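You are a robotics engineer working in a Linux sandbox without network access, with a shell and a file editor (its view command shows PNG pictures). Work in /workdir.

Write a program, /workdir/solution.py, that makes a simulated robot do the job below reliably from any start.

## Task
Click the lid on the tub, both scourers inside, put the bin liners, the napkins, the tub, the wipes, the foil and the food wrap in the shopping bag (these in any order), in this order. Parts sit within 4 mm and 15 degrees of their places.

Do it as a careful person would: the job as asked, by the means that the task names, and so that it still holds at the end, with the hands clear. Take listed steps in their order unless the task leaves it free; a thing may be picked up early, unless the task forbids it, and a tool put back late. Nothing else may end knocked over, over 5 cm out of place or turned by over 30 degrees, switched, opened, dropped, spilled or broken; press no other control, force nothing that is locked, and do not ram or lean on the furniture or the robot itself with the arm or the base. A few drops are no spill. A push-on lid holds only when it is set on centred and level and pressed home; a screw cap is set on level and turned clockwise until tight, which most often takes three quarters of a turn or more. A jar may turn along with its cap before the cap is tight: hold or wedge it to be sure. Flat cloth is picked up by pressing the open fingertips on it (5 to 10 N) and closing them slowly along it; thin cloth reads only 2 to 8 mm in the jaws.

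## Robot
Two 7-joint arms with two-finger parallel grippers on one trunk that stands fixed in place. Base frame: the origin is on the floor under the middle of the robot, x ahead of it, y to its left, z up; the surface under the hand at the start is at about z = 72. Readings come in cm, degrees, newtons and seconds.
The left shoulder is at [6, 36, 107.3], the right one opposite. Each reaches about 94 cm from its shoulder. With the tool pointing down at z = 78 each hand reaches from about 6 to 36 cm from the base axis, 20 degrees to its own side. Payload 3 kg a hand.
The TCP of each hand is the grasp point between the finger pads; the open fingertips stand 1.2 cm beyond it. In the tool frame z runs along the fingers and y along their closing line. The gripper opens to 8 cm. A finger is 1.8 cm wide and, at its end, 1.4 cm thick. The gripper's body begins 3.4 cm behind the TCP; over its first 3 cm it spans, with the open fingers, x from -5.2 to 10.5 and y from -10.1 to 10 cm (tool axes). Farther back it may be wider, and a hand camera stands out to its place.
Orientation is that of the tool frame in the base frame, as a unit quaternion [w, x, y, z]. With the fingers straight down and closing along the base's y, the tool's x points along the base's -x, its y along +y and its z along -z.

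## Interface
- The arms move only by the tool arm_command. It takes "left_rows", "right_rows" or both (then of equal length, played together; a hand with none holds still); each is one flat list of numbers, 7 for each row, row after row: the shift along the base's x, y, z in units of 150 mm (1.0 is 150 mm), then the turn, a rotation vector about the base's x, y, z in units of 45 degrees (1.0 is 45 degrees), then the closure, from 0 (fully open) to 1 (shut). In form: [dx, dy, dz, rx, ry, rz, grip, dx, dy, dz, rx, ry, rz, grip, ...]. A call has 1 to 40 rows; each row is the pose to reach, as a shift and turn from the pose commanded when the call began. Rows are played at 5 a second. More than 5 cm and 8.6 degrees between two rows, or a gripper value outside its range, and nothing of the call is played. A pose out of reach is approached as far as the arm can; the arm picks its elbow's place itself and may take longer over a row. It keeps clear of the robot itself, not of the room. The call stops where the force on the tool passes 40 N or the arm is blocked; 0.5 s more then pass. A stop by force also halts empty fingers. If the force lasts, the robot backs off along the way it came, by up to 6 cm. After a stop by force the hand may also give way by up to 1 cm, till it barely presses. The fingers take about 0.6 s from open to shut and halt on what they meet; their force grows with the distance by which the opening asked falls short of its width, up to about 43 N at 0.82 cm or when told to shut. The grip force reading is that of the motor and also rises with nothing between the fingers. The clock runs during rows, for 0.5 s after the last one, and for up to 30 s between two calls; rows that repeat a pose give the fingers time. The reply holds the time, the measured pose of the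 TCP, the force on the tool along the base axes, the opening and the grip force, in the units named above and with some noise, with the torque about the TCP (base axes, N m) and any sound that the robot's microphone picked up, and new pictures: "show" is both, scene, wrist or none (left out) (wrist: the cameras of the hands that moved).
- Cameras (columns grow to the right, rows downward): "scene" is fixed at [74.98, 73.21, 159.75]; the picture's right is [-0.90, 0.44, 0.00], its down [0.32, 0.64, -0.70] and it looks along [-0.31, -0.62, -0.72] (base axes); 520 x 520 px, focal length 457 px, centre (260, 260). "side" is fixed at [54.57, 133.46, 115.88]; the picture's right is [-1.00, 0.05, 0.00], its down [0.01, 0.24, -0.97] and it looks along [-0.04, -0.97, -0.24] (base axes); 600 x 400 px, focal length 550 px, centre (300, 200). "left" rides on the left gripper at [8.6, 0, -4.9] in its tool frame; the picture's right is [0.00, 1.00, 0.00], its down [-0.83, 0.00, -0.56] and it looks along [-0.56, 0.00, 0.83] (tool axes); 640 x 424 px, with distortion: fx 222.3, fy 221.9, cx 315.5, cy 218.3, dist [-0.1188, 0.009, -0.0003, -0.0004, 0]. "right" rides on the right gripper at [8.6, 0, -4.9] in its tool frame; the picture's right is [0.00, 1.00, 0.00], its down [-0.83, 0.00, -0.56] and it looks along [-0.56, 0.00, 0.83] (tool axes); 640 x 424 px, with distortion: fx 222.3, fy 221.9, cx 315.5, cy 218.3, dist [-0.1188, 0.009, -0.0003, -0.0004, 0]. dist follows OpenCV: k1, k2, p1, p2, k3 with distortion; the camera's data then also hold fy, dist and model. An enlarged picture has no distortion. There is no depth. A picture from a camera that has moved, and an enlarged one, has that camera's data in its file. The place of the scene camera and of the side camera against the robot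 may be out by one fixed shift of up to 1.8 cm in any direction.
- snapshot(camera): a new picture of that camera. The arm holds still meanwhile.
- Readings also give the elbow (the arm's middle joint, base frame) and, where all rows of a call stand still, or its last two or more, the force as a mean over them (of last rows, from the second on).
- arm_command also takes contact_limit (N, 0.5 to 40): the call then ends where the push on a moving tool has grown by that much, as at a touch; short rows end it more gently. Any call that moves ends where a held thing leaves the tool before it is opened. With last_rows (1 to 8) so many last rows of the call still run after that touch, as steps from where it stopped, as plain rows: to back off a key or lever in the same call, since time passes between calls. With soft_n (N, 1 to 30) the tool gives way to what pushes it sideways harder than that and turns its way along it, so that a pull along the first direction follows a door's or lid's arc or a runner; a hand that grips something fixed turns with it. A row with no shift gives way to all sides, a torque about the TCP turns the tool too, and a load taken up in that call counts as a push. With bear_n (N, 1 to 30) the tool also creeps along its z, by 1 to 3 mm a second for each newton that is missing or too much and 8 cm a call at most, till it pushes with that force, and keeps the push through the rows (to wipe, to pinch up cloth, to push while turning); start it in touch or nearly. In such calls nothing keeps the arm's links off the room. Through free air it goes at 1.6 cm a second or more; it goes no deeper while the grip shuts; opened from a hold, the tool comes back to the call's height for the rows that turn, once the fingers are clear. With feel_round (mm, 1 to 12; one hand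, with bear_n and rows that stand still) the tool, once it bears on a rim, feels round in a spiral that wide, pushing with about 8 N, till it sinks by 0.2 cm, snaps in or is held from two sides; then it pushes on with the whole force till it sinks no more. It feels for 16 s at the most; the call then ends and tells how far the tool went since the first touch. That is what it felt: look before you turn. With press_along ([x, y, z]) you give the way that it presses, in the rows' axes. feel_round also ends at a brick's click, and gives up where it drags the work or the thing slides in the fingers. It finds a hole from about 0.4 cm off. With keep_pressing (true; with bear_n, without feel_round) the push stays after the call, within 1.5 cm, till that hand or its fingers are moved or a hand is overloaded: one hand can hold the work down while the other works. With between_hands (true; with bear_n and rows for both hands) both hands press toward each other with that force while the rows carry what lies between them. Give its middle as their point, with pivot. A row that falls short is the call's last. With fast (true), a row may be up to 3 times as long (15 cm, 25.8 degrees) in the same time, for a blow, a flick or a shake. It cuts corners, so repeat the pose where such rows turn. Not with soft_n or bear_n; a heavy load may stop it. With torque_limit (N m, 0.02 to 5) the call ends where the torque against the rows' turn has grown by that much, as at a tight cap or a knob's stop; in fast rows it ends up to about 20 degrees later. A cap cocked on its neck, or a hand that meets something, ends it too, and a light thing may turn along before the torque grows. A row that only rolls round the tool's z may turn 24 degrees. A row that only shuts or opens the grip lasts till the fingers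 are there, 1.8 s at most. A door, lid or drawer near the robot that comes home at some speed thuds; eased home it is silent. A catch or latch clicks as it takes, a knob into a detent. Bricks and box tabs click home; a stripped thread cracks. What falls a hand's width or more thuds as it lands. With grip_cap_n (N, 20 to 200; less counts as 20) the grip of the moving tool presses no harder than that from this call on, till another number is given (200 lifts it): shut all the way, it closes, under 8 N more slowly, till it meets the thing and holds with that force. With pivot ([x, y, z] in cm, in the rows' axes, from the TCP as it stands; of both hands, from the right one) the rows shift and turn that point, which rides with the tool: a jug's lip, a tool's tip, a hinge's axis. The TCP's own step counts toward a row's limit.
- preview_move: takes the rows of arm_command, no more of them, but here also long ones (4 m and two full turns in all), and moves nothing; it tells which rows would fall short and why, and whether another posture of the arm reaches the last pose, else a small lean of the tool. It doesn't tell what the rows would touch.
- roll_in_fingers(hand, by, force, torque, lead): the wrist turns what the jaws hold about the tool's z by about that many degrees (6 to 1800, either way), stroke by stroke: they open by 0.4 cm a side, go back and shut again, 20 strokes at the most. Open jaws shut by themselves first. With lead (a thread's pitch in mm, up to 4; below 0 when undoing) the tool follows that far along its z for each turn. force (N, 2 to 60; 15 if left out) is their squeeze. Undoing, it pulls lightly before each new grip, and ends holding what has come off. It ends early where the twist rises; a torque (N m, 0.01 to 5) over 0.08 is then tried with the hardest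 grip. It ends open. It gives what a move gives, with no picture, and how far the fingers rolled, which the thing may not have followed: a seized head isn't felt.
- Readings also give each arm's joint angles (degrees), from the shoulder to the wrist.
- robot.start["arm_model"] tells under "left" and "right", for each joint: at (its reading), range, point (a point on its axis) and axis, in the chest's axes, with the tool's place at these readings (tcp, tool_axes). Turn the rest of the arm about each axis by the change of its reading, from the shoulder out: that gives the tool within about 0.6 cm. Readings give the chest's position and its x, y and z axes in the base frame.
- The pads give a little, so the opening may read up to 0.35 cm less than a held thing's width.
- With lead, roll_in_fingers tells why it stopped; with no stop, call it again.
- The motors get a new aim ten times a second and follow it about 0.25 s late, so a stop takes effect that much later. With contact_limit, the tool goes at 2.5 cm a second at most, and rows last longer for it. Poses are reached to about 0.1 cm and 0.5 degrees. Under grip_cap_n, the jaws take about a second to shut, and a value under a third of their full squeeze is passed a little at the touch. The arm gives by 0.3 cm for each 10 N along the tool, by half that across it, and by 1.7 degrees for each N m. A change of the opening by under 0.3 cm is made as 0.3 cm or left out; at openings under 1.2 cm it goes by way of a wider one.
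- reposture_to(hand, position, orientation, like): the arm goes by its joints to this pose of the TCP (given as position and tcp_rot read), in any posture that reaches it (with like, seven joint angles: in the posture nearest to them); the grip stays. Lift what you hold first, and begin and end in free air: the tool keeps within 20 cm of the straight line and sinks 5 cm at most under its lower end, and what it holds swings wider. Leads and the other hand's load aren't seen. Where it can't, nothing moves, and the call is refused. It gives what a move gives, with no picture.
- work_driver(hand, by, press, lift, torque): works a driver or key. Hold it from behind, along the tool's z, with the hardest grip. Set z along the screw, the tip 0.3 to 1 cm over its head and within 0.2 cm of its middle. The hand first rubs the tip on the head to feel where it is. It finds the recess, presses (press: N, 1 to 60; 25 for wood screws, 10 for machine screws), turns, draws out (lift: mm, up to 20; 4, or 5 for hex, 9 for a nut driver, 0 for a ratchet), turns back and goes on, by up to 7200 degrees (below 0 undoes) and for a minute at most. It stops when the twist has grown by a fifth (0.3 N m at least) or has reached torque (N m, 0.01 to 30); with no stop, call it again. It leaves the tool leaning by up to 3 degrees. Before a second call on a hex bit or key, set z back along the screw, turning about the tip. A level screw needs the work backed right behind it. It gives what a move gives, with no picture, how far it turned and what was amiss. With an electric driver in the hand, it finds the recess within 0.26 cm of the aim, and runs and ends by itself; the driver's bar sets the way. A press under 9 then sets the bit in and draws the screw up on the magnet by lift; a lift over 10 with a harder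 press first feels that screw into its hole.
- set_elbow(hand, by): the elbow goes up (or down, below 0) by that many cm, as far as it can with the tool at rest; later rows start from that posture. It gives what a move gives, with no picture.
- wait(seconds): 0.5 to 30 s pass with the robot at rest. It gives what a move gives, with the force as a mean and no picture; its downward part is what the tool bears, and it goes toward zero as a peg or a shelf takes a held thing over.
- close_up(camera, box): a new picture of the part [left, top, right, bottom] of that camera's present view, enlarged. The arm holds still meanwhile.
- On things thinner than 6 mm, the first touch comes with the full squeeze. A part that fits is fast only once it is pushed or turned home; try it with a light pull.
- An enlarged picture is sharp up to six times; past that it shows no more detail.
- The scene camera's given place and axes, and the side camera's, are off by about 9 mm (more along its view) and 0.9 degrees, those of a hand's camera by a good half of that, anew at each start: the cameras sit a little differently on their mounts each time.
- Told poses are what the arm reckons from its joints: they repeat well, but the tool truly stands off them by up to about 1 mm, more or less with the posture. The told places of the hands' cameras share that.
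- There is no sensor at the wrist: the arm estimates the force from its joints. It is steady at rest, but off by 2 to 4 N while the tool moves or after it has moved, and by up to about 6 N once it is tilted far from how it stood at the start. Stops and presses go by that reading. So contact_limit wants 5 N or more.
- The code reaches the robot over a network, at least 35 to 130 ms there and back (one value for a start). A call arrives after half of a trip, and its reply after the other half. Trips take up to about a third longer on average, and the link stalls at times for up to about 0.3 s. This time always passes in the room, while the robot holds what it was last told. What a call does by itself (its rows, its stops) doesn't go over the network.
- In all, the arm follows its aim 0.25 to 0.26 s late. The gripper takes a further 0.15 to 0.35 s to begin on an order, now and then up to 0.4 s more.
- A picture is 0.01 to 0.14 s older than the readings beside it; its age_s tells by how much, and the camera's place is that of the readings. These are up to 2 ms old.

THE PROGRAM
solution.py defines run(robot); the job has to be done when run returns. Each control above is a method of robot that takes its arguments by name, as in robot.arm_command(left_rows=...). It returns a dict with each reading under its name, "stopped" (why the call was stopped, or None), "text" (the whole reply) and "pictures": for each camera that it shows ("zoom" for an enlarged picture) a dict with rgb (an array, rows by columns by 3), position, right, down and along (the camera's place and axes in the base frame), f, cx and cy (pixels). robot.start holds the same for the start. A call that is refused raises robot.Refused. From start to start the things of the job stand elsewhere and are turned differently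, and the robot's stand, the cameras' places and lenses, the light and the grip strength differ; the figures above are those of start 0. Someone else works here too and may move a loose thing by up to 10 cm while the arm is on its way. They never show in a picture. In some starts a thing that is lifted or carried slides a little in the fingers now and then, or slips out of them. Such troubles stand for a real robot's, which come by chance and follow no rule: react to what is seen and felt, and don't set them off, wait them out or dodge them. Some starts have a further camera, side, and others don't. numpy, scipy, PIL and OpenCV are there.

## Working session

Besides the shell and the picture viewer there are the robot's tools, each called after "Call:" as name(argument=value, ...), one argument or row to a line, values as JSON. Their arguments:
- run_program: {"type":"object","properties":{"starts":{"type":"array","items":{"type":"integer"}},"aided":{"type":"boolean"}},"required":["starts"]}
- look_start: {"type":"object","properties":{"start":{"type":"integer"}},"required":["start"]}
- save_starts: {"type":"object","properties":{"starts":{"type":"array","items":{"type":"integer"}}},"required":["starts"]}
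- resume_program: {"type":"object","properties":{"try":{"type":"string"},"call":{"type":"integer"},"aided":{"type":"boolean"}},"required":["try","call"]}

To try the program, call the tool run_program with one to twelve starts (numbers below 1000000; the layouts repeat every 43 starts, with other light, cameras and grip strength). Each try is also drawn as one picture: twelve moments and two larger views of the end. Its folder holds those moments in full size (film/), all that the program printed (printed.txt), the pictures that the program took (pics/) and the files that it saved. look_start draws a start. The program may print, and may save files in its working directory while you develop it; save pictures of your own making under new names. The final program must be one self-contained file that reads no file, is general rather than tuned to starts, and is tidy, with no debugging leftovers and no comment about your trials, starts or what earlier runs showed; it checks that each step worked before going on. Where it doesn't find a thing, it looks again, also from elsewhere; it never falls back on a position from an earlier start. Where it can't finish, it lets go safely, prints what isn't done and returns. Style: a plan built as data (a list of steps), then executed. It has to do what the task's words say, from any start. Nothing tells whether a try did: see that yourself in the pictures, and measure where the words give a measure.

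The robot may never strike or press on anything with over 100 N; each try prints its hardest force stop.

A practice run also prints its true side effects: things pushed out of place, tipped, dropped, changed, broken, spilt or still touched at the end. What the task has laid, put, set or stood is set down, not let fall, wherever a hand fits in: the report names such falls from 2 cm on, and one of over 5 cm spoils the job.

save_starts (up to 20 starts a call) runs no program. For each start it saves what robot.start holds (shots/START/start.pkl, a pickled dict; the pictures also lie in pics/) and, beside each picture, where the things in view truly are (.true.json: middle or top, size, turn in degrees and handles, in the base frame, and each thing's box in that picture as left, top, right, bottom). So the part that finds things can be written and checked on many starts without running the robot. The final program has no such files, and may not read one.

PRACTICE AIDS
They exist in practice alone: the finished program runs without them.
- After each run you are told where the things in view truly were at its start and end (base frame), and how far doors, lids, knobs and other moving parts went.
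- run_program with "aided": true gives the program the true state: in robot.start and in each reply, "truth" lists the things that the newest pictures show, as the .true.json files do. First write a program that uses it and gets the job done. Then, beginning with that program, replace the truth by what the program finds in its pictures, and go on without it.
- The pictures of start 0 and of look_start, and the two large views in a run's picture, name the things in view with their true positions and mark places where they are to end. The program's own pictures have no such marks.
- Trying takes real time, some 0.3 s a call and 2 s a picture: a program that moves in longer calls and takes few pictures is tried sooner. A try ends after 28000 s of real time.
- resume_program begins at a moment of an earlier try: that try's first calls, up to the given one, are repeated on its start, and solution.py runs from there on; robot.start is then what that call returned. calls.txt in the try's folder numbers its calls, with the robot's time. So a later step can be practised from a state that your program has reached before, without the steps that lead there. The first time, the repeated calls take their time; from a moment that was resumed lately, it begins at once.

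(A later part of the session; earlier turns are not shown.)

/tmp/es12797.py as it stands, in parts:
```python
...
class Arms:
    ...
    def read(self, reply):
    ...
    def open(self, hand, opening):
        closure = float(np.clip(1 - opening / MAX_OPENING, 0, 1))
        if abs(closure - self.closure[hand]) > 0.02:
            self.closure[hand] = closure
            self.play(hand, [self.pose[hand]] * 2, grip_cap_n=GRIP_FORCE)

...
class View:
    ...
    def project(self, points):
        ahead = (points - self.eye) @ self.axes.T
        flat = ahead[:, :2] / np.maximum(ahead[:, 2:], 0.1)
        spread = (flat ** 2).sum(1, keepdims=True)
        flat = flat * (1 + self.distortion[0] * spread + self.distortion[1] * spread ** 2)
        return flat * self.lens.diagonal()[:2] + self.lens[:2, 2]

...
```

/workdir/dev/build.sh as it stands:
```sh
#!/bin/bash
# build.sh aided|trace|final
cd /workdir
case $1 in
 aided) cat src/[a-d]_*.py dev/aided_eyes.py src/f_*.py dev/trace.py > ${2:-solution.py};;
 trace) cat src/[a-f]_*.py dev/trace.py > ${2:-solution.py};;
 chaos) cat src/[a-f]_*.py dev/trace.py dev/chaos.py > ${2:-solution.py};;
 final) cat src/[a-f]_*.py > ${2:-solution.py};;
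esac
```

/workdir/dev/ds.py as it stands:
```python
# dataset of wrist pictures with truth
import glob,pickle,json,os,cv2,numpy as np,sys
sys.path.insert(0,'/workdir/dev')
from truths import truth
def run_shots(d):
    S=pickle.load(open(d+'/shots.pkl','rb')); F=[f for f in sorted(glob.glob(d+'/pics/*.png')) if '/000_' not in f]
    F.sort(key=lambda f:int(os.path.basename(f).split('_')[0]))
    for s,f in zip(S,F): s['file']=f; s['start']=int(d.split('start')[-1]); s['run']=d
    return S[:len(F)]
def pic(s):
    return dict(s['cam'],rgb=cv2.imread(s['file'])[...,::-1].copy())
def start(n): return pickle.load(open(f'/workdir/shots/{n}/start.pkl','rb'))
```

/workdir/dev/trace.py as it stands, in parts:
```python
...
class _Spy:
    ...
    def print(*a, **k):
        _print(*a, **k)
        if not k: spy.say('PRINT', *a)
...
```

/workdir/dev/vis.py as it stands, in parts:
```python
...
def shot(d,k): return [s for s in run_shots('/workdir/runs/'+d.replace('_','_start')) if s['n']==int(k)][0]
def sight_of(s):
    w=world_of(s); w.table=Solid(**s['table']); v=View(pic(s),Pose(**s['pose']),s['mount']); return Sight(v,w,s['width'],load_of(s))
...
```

```bash
cd /workdir; cat dev/trace.py; cat dev/resume.py; cat dev/vis.py
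```

```text
# ---- development only: log of calls, pictures and beliefs
import pickle as _pickle, time as _time
class _Spy:
    def __init__(s, robot):
        s._r = robot; s.start = robot.start; s.Refused = robot.Refused; s.n = 0; s.shots = []; s.log = open('log.txt', 'w'); s.t = 0; s.job = None
    def __getattr__(s, name):
        f = getattr(s._r, name)
        def call(**k):
            s.n += 1
            try: r = f(**k)
            except s.Refused as e:
                s.say('REFUSED', name, e); raise
            s.t = r.get('time', s.t)
            if name == 'arm_command':
                h = 'left' if 'left_rows' in k else 'right'
                extra = [x[:160] for x in r['text'].split('\n') if not x.startswith(('left_', 'right_', 'time', 'chest', 'truth', 'stops so', 'left joints', 'right joints')) and 'joints allow' not in x]
                s.say(h[0], len(k[h + '_rows']) // 7, r[h + '_position'], 'F', r[h + '_contact_force'], 'w', r[h + '_grip_width'], 'ff', r[h + '_finger_force'], 'q', [round(x) for x in r[h + '_joint angles']], {a: b for a, b in k.items() if 'rows' not in a and 'cap' not in a} or '', *extra)
            elif name == 'reposture_to':
                s.say('REPOSTURE', k['hand'], r[k['hand'] + '_joint angles'], r['stopped'])
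            elif name == 'preview_move':
                if 'fall short' in r['text']: s.say('preview', r['text'][:300].replace('\n', ' | '))
            elif name in ('snapshot', 'close_up'):
                j = s.job; h = k['camera']
                s.shots.append(dict(n=s.n, t=s.t, hand=h, truth=r.get('truth'), step=s.step, pose=dict(vars(j.arms.pose[h])), width=j.arms.width(h),
                    load=j.load and (j.load.name, dict(vars(j.load.grip))), seated=dict(j.world.seated), packed={n: dict(vars(j.world.from_bag(x))) for n, x in j.world.packed.items()},
                    loose={n: dict(vars(x)) for n, x in j.world.loose.items()}, bag=j.world.bag and dict(vars(j.world.bag)), cam={a: b for a, b in list(r['pictures'].values())[0].items() if a != 'rgb'}))
            return r
        return call
    def say(s, *a):
        print(f'#{s.n} t={s.t}', *a, file=s.log, flush=True)
_run, _attempt, _print, _observe = run, Job.attempt, print, Eyes.observe
def _attempt2(self, action, *arguments):
    spy = self.arms.robot; spy.job = self; spy.step = action.__name__ + ' ' + str(list(arguments)); spy.say('=====', spy.step)
    return _attempt(self, action, *arguments)
Job.attempt = _attempt2
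def _observe2(self, hand, load=None, picture=None):
    w = self.world; state = lambda: {**w.loose, **{'@' + n: x for n, x in w.packed.items()}, 'bag': w.bag, 'table': w.table}
    before = state(); dr = w.drooping; g = load and load.grip; t = _time.process_time(); r = _observe(self, hand, load, picture); spy = self.robot; out = []
    truth = (spy.shots[-1]['truth'] if not picture else None) or []
    for n, x in state().items():
        if x is before.get(n) or (x and before.get(n) and np.linalg.norm(x.centre - before[n].centre) < .05 and x.doubt == before[n].doubt): continue
        if n[0] == '@': x = w.from_bag(x)
        key = {'lid': 'tub lid', 'closed tub': 'tub', 'first scourer': 'steel scourer', 'second scourer': 'steel scourer', 'bag': 'shopping bag'}.get(n.strip('@'), n.strip('@'))
        e = min([np.linalg.norm((x.centre - q['centre'] + ([.7, 0, 0] if n == 'bag' else 0))[:2]) for q in truth if q['name'] == key], default=None)
        out.append(f"{n[:8]} " + ('LOST' if x.doubt == LOST else f"({x.centre[0]:.1f},{x.centre[1]:.1f},{x.yaw:.0f}) d{x.doubt:.2f}" + ('' if e is None else f" e{e:.2f}" + '!!' * bool(e > .5 + x.doubt))))
    spy.say(f'seen {_time.process_time() - t:.1f}s', '; '.join(out), dict(w.seated) if not w.covered and w.seated else '', f'droop {w.drooping}' if w.drooping != dr else '', f'GRIP {g.along} -> {load.grip.along:.2f}' if load and load.grip is not g else '')
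    if not picture:
        spy.shots[-1].update(mount=np.median(self.mountings[hand] or [np.zeros(4)], axis=0), table=w.table and dict(vars(w.table)), covered=w.covered); _pickle.dump(spy.shots, open('shots.pkl', 'wb'))
    return r
Eyes.observe = _observe2
def _wrap(cls, name, fmt):
    f = getattr(cls, name)
    def g(self, *a, **k):
        t = _time.process_time(); r = f(self, *a, **k); self.arms.robot.say(name, f'{_time.process_time() - t:.1f}s', fmt(a, r)); return r
    setattr(cls, name, g)
def _p(p): return f'{p.at.round(1)} y{p.yaw:.0f} p{p.pitch:.0f} r{p.roll:.0f}'
def _w(w): return w and f'{w.hand} c{w.cost:.1f} {_p(w.end)} o{w.opening:.1f} {w.grip and round(w.grip.along, 2)} step{(w.hover.at - w.end.at)[:2].round(1)}'
_wrap(Planner, 'transfer', lambda a, r: f'{a[0]} {_w(r)}')
_wrap(Planner, 'placement', lambda a, r: f'{a[0]} {_w(r)}')
_wrap(Planner, 'shove', lambda a, r: f'{a[0]} {r and _w(r[0])} {r and r[1].round(1)}')
_wrap(Planner, 'free_spots', lambda a, r: f'{a[0]} {a[2]} {len(r)}')
_wrap(Planner, 'handle_arc', lambda a, r: r and f'{r[0]} {_p(r[1][1])} {_p(r[1][-2])}')
_wrap(Planner, 'viewpoint', lambda a, r: r and f'{r[0]} {_p(r[1])}')
def run(robot):
    global print
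    spy = _Spy(robot)
    def print(*a, **k):
        _print(*a, **k)
        if not k: spy.say('PRINT', *a)
    _run(spy)
    _print('end', spy.t)
# resume.py RUN_START CALL ['python code run before the plan, with job'] [until-step-title]: builds solution.py that goes on from that shot
import sys,os,pickle,numpy as np
d,k=sys.argv[1],int(sys.argv[2]); code=sys.argv[3] if len(sys.argv)>3 else 'pass'; until=sys.argv[4] if len(sys.argv)>4 else None
S=pickle.load(open(f"/workdir/runs/{d.replace('_','_start')}/shots.pkl",'rb')); s=[x for x in S if x['n']<=k][-1]
s={a:b for a,b in s.items() if a not in('truth','cam')}; s['mounts']={x['hand']:x['mount'] for x in S if 'mount' in x}
os.system('/workdir/dev/build.sh trace')
body='\n'.join('        '+l for l in code.split('\n'))
open('/workdir/solution.py','a').write(f'''
_S = _pickle.loads({pickle.dumps(s)!r})
def _run(robot):
    job = Job(robot); w = job.world; s = _S; robot.job = job; robot.step = 'resume'
    w.table = Solid(**s['table']); w.bag = Solid(**s['bag']); w.loose = {{n: Solid(**x) for n, x in s['loose'].items()}}; w.seated = dict(s['seated']); w.covered = s['covered']
    for n, x in s['packed'].items(): w.pack(n, Solid(**x))
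    if w.covered: job.arms.sounds = ['snap']
    w.drooping = [] if w.packed else None
    job.arms.working = hand = s['hand']; arms = job.arms
    for h, m in s['mounts'].items(): job.eyes.mountings[h] = [m] * 5
    arms.closure[hand] = 1 - arms.width(hand) / 8
    if s['load']:
        n = s['load'][0]; job.load = Load(n, KINDS[n].at(0, 0, 0), Grip(**s['load'][1]))
        arms.closure[hand] = 1.0 if KINDS[n].squeeze is None else 1 - (KINDS[n].size[1] - KINDS[n].squeeze) / 8
    def drop(x, y, yaw=None, z=98.0):
        p = arms.pose[hand]; arms.go(hand, p.level_with(98.0))
        arms.go(hand, replace(p, at=w.bag.outer([x, y, z - w.bag.centre[2]]), yaw=p.yaw if yaw is None else nearest_turn(yaw, p.yaw, 180)))
        arms.open(hand, 8.0); arms.go(hand, arms.pose[hand].level_with(99.0)); job.attempt(Job.recover)
    if True:
{body}
    plan = PLAN if not {until!r} else PLAN[:1 + [x.title for x in PLAN].index({until!r})]
    undone = job.carry_out(plan)
    job.attempt(Job.withdraw)
    print('Not done: ' + '; '.join(step.title for step in undone) if undone else 'Done.')
''')
print('resume at',s['n'],s['step'],'load',s['load'])
# vis.py name:run_start:call[:t] ... : picture crop | cues, with the outline tracked from the truth (red); for new-style runs
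exec(open('/workdir/dev/eye.py').read())
def shot(d,k): return [s for s in run_shots('/workdir/runs/'+d.replace('_','_start')) if s['n']==int(k)][0]
def sight_of(s):
    w=world_of(s); w.table=Solid(**s['table']); v=View(pic(s),Pose(**s['pose']),s['mount']); return Sight(v,w,s['width'],load_of(s))
def truth_of(s,name,near=None):
    key={'second scourer':'first scourer','closed tub':'tub'}.get(name,name); C=[so for n,so in map(true_solid,s['truth'] or []) if n==key]
    if not C: return near
    so=min(C,key=lambda so:np.linalg.norm(so.centre-near.centre) if near else 0); return KINDS[name].at(*so.centre[:2],so.yaw,so.bottom)
if __name__=='__main__' and 'NOVIS' not in globals():
  L=[]
  for a in sys.argv[1:]:
    name,d,k=a.split(':'); s=shot(d,k); name=[n for n in KINDS if n.startswith(name)][0]; S=sight_of(s); v,w=S.view,S.world
    old=w.loose.get(name) or (w.from_bag(w.packed[name]) if name in w.packed else None); so=truth_of(s,name,old); m=S.track(name,so)
    parts=[match(v,[p],lambda x:(about(2,m.solid.yaw),m.solid.centre),[0.],[1.],S.clear_view(name),1).score for p in LOOKS[name]]
    print(a,f'merit {m.merit:.2f} seen {m.seen:.2f} doubt {m.solid.doubt:.2f}',np.round(parts,2),'off',m.solid.centre-so.centre,'true',so.centre,so.yaw,'belief',old and old.centre)
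    im=(np.clip(v.rgb*.6,0,1)**.8*255).astype(np.uint8)[...,::-1].copy(); ims=[im]+[cv2.cvtColor((np.clip(v.cue(c) if c not in('edge','dark','light') else v.light/3+.7,0,1)*255).astype(np.uint8),cv2.COLOR_GRAY2BGR) for c,_ in (LOOKS[name]*2)[:2]]
    uv=v.project(so.surface(3)).clip(0,[640,424]); lo,hi=uv.min(0),uv.max(0); r=int((hi-lo).max()*1.5+10); k=280/r; c=(lo+hi)/2; P=[]
    for x in ims:
        x=cv2.resize(cv2.getRectSubPix(x,(r,r),tuple(c)),(280,280),interpolation=cv2.INTER_CUBIC)
        for _,C in LOOKS[name]:
            for u in (v.project(v.outline(m.solid.outer(C),60)[0])-c)*k+140: cv2.circle(x,tuple(int(q) for q in u.clip(-9,999)),1,(0,0,255),-1)
        P.append(x)
    cv2.putText(P[0],f'{a} {m.merit:.2f}',(3,14),0,.5,(0,255,255),1); L.append(np.hstack(P))
  while len(L)%2: L.append(L[0]*0)
  cv2.imwrite('/tmp/a.png',np.vstack([np.hstack(L[i:i+2]) for i in range(0,len(L),2)]))
```

```bash
cd /workdir; grep -n "CHAOS\|=====" runs/061_start86/log.txt | head -30; grep -n "CHAOS\|=====" runs/061_start93/log.txt | head -30; cat dev/shots.py; cat dev/eye.py
```

```text
1:#0 t=0 ===== survey []
12:#8 t=16.2 ===== seat_scourer [1]
38:#36 t=48.5 ===== seat_scourer [2]
60:#59 t=78.8 ===== set_lid_on []
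80:#80 t=102.8 PRINT CHAOS lid [81. 26. 79.]
82:#80 t=102.8 ===== recover []
86:#83 t=106.8 ===== set_lid_on []
130:#125 t=172.3 ===== recover []
132:#126 t=172.3 ===== set_lid_on []
177:#169 t=233.3 ===== recover []
179:#170 t=233.3 ===== set_lid_on []
225:#214 t=300.2 ===== recover []
227:#215 t=300.2 ===== set_lid_on []
272:#258 t=369.9 ===== recover []
274:#259 t=369.9 ===== withdraw []
1:#0 t=0 ===== survey []
12:#8 t=15.1 ===== seat_scourer [1]
38:#36 t=52.0 ===== seat_scourer [2]
55:#52 t=71.5 ===== recover []
71:#66 t=93.6 ===== seat_scourer [2]
124:#136 t=148.2 ===== set_lid_on []
143:#156 t=171.8 ===== recover []
147:#159 t=174.9 ===== set_lid_on []
168:#182 t=198.4 PRINT CHAOS lid [40. 17. 78.]
170:#182 t=198.4 ===== recover []
174:#185 t=203.0 ===== set_lid_on []
220:#229 t=266.3 ===== recover []
222:#230 t=266.3 ===== set_lid_on []
265:#271 t=324.3 ===== recover []
267:#272 t=324.3 ===== set_lid_on []
312:#315 t=393.2 ===== recover []
314:#316 t=393.2 ===== withdraw []
NOVIS=1
exec(open('/workdir/dev/vis.py').read())
import sys
d=sys.argv[1]; L=[]
for k in sys.argv[2:]:
    s=shot(d,k); im=pic(s)['rgb'][...,::-1].copy(); im=(np.clip(im/np.percentile(im,99),0,1)**.8*255).astype(np.uint8); cv2.putText(im,k,(3,14),0,.5,(0,255,255),1); L.append(im)
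while len(L)%2: L.append(L[0]*0)
cv2.imwrite('/tmp/a.png',np.vstack([np.hstack(L[i:i+2]) for i in range(0,len(L),2)]))
import sys,os,pickle,importlib.util,numpy as np,time
sys.path.insert(0,'/workdir/dev')
os.system(f'/workdir/dev/build.sh final /tmp/es{os.getpid()}.py')
sp=importlib.util.spec_from_file_location('es',f'/tmp/es{os.getpid()}.py'); M=importlib.util.module_from_spec(sp); sys.modules['es']=M; sp.loader.exec_module(M)
from es import *
from ds import *
cv2.setNumThreads(1)
np.set_printoptions(precision=2,suppress=True,linewidth=200)
TRUE_NAMES={'tub lid':'lid','steel scourer':'first scourer'}
def true_solid(t):
    n=TRUE_NAMES.get(t['name'],t['name'])
    if n not in KINDS: return n,None
    yaw=t.get('yaw',0)+(90 if n in('wipes','food wrap','bin liners') else 0)
    if 'corners' in t:
        c=np.array(t['corners']); yaw=bearing(max([c[1]-c[0]+c[2]-c[3],c[2]-c[1]+c[3]-c[0]],key=np.linalg.norm))
    return n,Solid(vec(*t['centre']),yaw,vec(*KINDS[n].size),KINDS[n].roll)
def start_pose(s,h):
    w,x,y,z=s[h+'_tcp_rot']; turn=Rotation.from_quat([x,y,z,w])*Rotation.from_matrix(FINGERS_DOWN.T); yaw,roll,pitch=turn.as_euler('ZXY',degrees=True)
    return Pose(vec(*s[h+'_position']),yaw,pitch,roll)
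NOMOUNT=np.zeros(4)
def runs(pat='01[024]_* 029_*'): return sorted(d for p in pat.split() for d in glob.glob('/workdir/runs/'+p))
AX=vec(-.56,0,.83)
def calib(v,q,g=(0,0,0,0),sp=(.8,.8,.8,1.2),rounds=5):
    x,y0,y1,z0,z1=q
    parts=[('dark',np.array([(x,s*(4+y),z) for y in(y0,y1) for z in(z0,z1)])) for s in(1,-1)]
    def place(a):
        R=Rotation.from_rotvec(a[3]*AX,degrees=True).as_matrix().T
        return v.pose.axes@R, v.pose.at+v.pose.axes@(CAMERA_AT-R@(CAMERA_AT+a[:3]))
    return match(v,parts,place,g,sp,lambda p:True,rounds)
def mount_of(a): return a
def draw(v,parts,turn,shift,im,col=(0,0,255),k=1):
    for c,P in parts:
        for u,w in v.project(v.outline(P@turn.T+shift,60)[0]):
            if abs(u)<2000 and abs(w)<2000: cv2.circle(im,(int(u*k+k/2),int(w*k+k/2)),1,col,-1)
def world_of(s):
    w=World(); w.bag=Solid(**s['bag']); w.table=TABLE.at(w.bag.centre[0]+10.8,w.bag.centre[1],0)
    w.loose={n:Solid(**x) for n,x in s['loose'].items()}; w.seated=dict(s['seated'])
    for n,x in s['packed'].items(): w.pack(n,Solid(**x))
    w.covered='closed tub' in(*w.loose,*w.packed,s['load'] and s['load'][0]); return w
def load_of(s): return s['load'] and Load(s['load'][0],KINDS[s['load'][0]].at(0,0,0),Grip(**s['load'][1]))
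```

```bash
cd /workdir; sed -n 78,96p runs/061_start86/log.txt | cut -c1-200; sed -n 166,184p runs/061_start93/log.txt | cut -c1-200; cat > /tmp/crop.py <<'E'
NOVIS=1
exec(open('/workdir/dev/vis.py').read())
L=[]
for a in sys.argv[1:]:
    name,d,k=a.split(':'); s=shot(d,k); S=sight_of(s); v=S.view
    t=[t for t in s['truth'] or [] if t['name']==name]
    c=v.project(np.array([t[0]['centre']]))[0] if t else (320,212)
    print(a,[(t['name'],t['centre'],t.get('yaw'),t.get('size')) for t in s['truth'] or [] if t['name'] in('tub','tub lid')])
    im=(np.clip(v.rgb*.6,0,1)**.8*255).astype(np.uint8)[...,::-1].copy()
    L.append(cv2.resize(cv2.getRectSubPix(im,(170,170),tuple(map(float,c))),(340,340),interpolation=cv2.INTER_CUBIC))
while len(L)%3: L.append(L[0]*0)
cv2.imwrite('/tmp/a.png',np.vstack([np.hstack(L[i:i+3]) for i in range(0,len(L),3)]))
E
```

```text
#79 t=101.0 l 1 [80.57, 25.84, 83.49] F [-1.3, 1.7, -0.7] w 5.41 ff 21.0 q [4, 53, 6, 72, -6, 54, -3] 
#80 t=102.8 l 6 [80.79, 25.77, 77.91] F [-0.3, 0.4, 0.8] w 7.38 ff 0.1 q [4, 60, 6, 69, -6, 52, -3] 
#80 t=102.8 PRINT CHAOS lid [81. 26. 79.]
#80 t=102.8 PRINT Setback: the left hand stopped: the held thing left the tool
#80 t=102.8 ===== recover []
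#81 t=104.0 l 2 [80.71, 25.84, 77.77] F [0.5, 0.0, 0.8] w 7.99 ff 0.0 q [4, 60, 6, 69, -6, 51, -3] 
#82 t=106.8 l 11 [80.7, 25.85, 98.04] F [-1.1, 1.9, -0.2] w 7.99 ff 0.1 q [4, 44, 6, 67, -4, 69, -4] 
#83 t=106.8 seen 1.5s tub LOST {'first scourer': -1, 'second scourer': 1}  
#83 t=106.8 ===== set_lid_on []
#84 t=106.8 viewpoint 0.0s left [80.3 21.8 97.1] y-90 p0 r0
#85 t=111.6 l 12 [80.38, 21.76, 97.08] F [-0.4, 2.1, 0.2] w 7.99 ff 0.1 q [-1, 46, 18, 66, -14, 70, -73] 
#86 t=111.6 seen 1.3s  {'first scourer': -1, 'second scourer': 1}  
#87 t=111.6 viewpoint 0.0s left [77.9 21.7 97.1] y60 p0 r0
#88 t=118.2 l 22 [77.94, 21.67, 97.14] F [-0.1, 2.1, 1.1] w 7.99 ff 0.1 q [15, 39, -5, 76, 4, 65, 66] 
#89 t=119.0 l 1 [77.96, 21.76, 97.12] F [-1.2, 2.8, 1.4] w 7.99 ff 0.1 q [16, 39, -6, 76, 4, 65, 69] 
#90 t=119.0 seen 0.3s  {'first scourer': -1, 'second scourer': 1}  
#91 t=119.0 viewpoint 0.0s left [72.2 30.6 97.1] y-30 p0 r0
#92 t=123.0 l 14 [72.13, 30.57, 97.02] F [-0.1, 0.4, 1.6] w 7.99 ff 0.0 q [-1, 26, 7, 98, -4, 56, -23] 
#93 t=123.0 seen 0.5s  {'first scourer': -1, 'second scourer': 1}  
#181 t=196.7 l 1 [39.5, 16.58, 83.51] F [1.7, 0.2, 0.4] w 5.63 ff 4.6 q [-72, -16, 110, 156, 40, 23, -45] 
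#182 t=198.4 l 6 [39.59, 16.57, 77.8] F [0.8, -0.2, -0.4] w 7.63 ff 0.1 q [-95, -25, 137, 151, 60, 20, -61] 
#182 t=198.4 PRINT CHAOS lid [40. 17. 78.]
#182 t=198.4 PRINT Setback: the left hand stopped: the held thing left the tool
#182 t=198.4 ===== recover []
#183 t=199.9 l 2 [39.59, 16.56, 77.8] F [0.8, -0.2, -0.3] w 8.0 ff 0.1 q [-95, -25, 137, 151, 60, 20, -61] 
#184 t=203.0 l 11 [39.49, 16.57, 98.05] F [1.2, 0.3, 0.4] w 8.0 ff 0.1 q [-25, -35, 57, 153, 36, 54, -44] 
#185 t=203.0 seen 0.1s tub LOST {'first scourer': 1, 'second scourer': -1}  
#185 t=203.0 ===== set_lid_on []
#186 t=203.0 viewpoint 0.0s left [ 30.6  32.3 112.1] y-60 p0 r0
#187 t=205.3 l 7 [30.51, 32.29, 112.01] F [1.2, -0.5, -0.4] w 8.0 ff 0.1 q [-19, -64, 20, 158, 18, 85, -72] 
#188 t=205.3 seen 0.2s  {'first scourer': 1, 'second scourer': -1}  
#189 t=205.3 viewpoint 0.0s left [ 49.   32.3 112.1] y-120 p0 r0
#190 t=208.3 l 10 [48.99, 32.28, 112.15] F [-0.2, -0.7, -0.8] w 8.0 ff 0.1 q [-11, -23, 14, 134, 6, 68, -120] 
#191 t=208.3 seen 0.4s bin line (70.1,10.2,142) d0.34 e0.28 {'first scourer': 1, 'second scourer': -1}  
#192 t=208.3 viewpoint 0.0s left [ 58.2  16.3 112.1] y-180 p0 r0
#193 t=211.5 l 10 [58.18, 16.34, 112.01] F [1.2, 0.1, 0.6] w 8.0 ff 0.0 q [1, 0, 20, 111, 0, 69, -159] 
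#194 t=211.5 seen 0.5s napkins (72.1,-26.5,104) d0.47 e0.34; bin line (69.8,10.4,141) d0.31 e0.38 {'first scourer': 1, 'second scourer': -1}  
#195 t=211.5 preview right hand would fall short: row 1 (row 1: the arm would meet the other arm; short by 8.0 cm and 0.0 degrees; no clear posture reaches the last pose from here; it does with the to
```

```bash
cd /workdir; export OMP_NUM_THREADS=1; python3 /tmp/crop.py tub:061_86:83 tub:061_86:86 tub:061_86:90 tub:061_93:185 tub:061_93:188 tub:061_93:191
```

```text
tub:061_86:83 [('tub', [80.3, 26.0, 73.0], -13.0, [10.8, 5.8, 2.1]), ('tub lid', [80.6, 25.6, 75.5], 166.0, [10.8, 5.8, 2.9])]
tub:061_86:86 [('tub', [80.3, 26.0, 73.0], -13.0, [10.8, 5.8, 2.1]), ('tub lid', [80.6, 25.6, 75.5], 166.0, [10.8, 5.8, 2.9])]
tub:061_86:90 [('tub', [80.3, 26.0, 73.0], -13.0, [10.8, 5.8, 2.1]), ('tub lid', [80.6, 25.6, 75.5], 166.0, [10.8, 5.8, 2.9])]
tub:061_93:185 [('tub', [39.7, 16.5, 73.0], 133.0, [10.8, 5.8, 2.1]), ('tub lid', [38.9, 16.5, 75.5], -48.0, [10.8, 5.8, 2.9])]
tub:061_93:188 [('tub', [39.7, 16.5, 73.0], 133.0, [10.8, 5.8, 2.1]), ('tub lid', [38.9, 16.5, 75.5], -48.0, [10.8, 5.8, 2.9])]
tub:061_93:191 [('tub', [39.7, 16.5, 73.0], 133.0, [10.8, 5.8, 2.1]), ('tub lid', [38.9, 16.5, 75.5], -48.0, [10.8, 5.8, 2.9])]
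```

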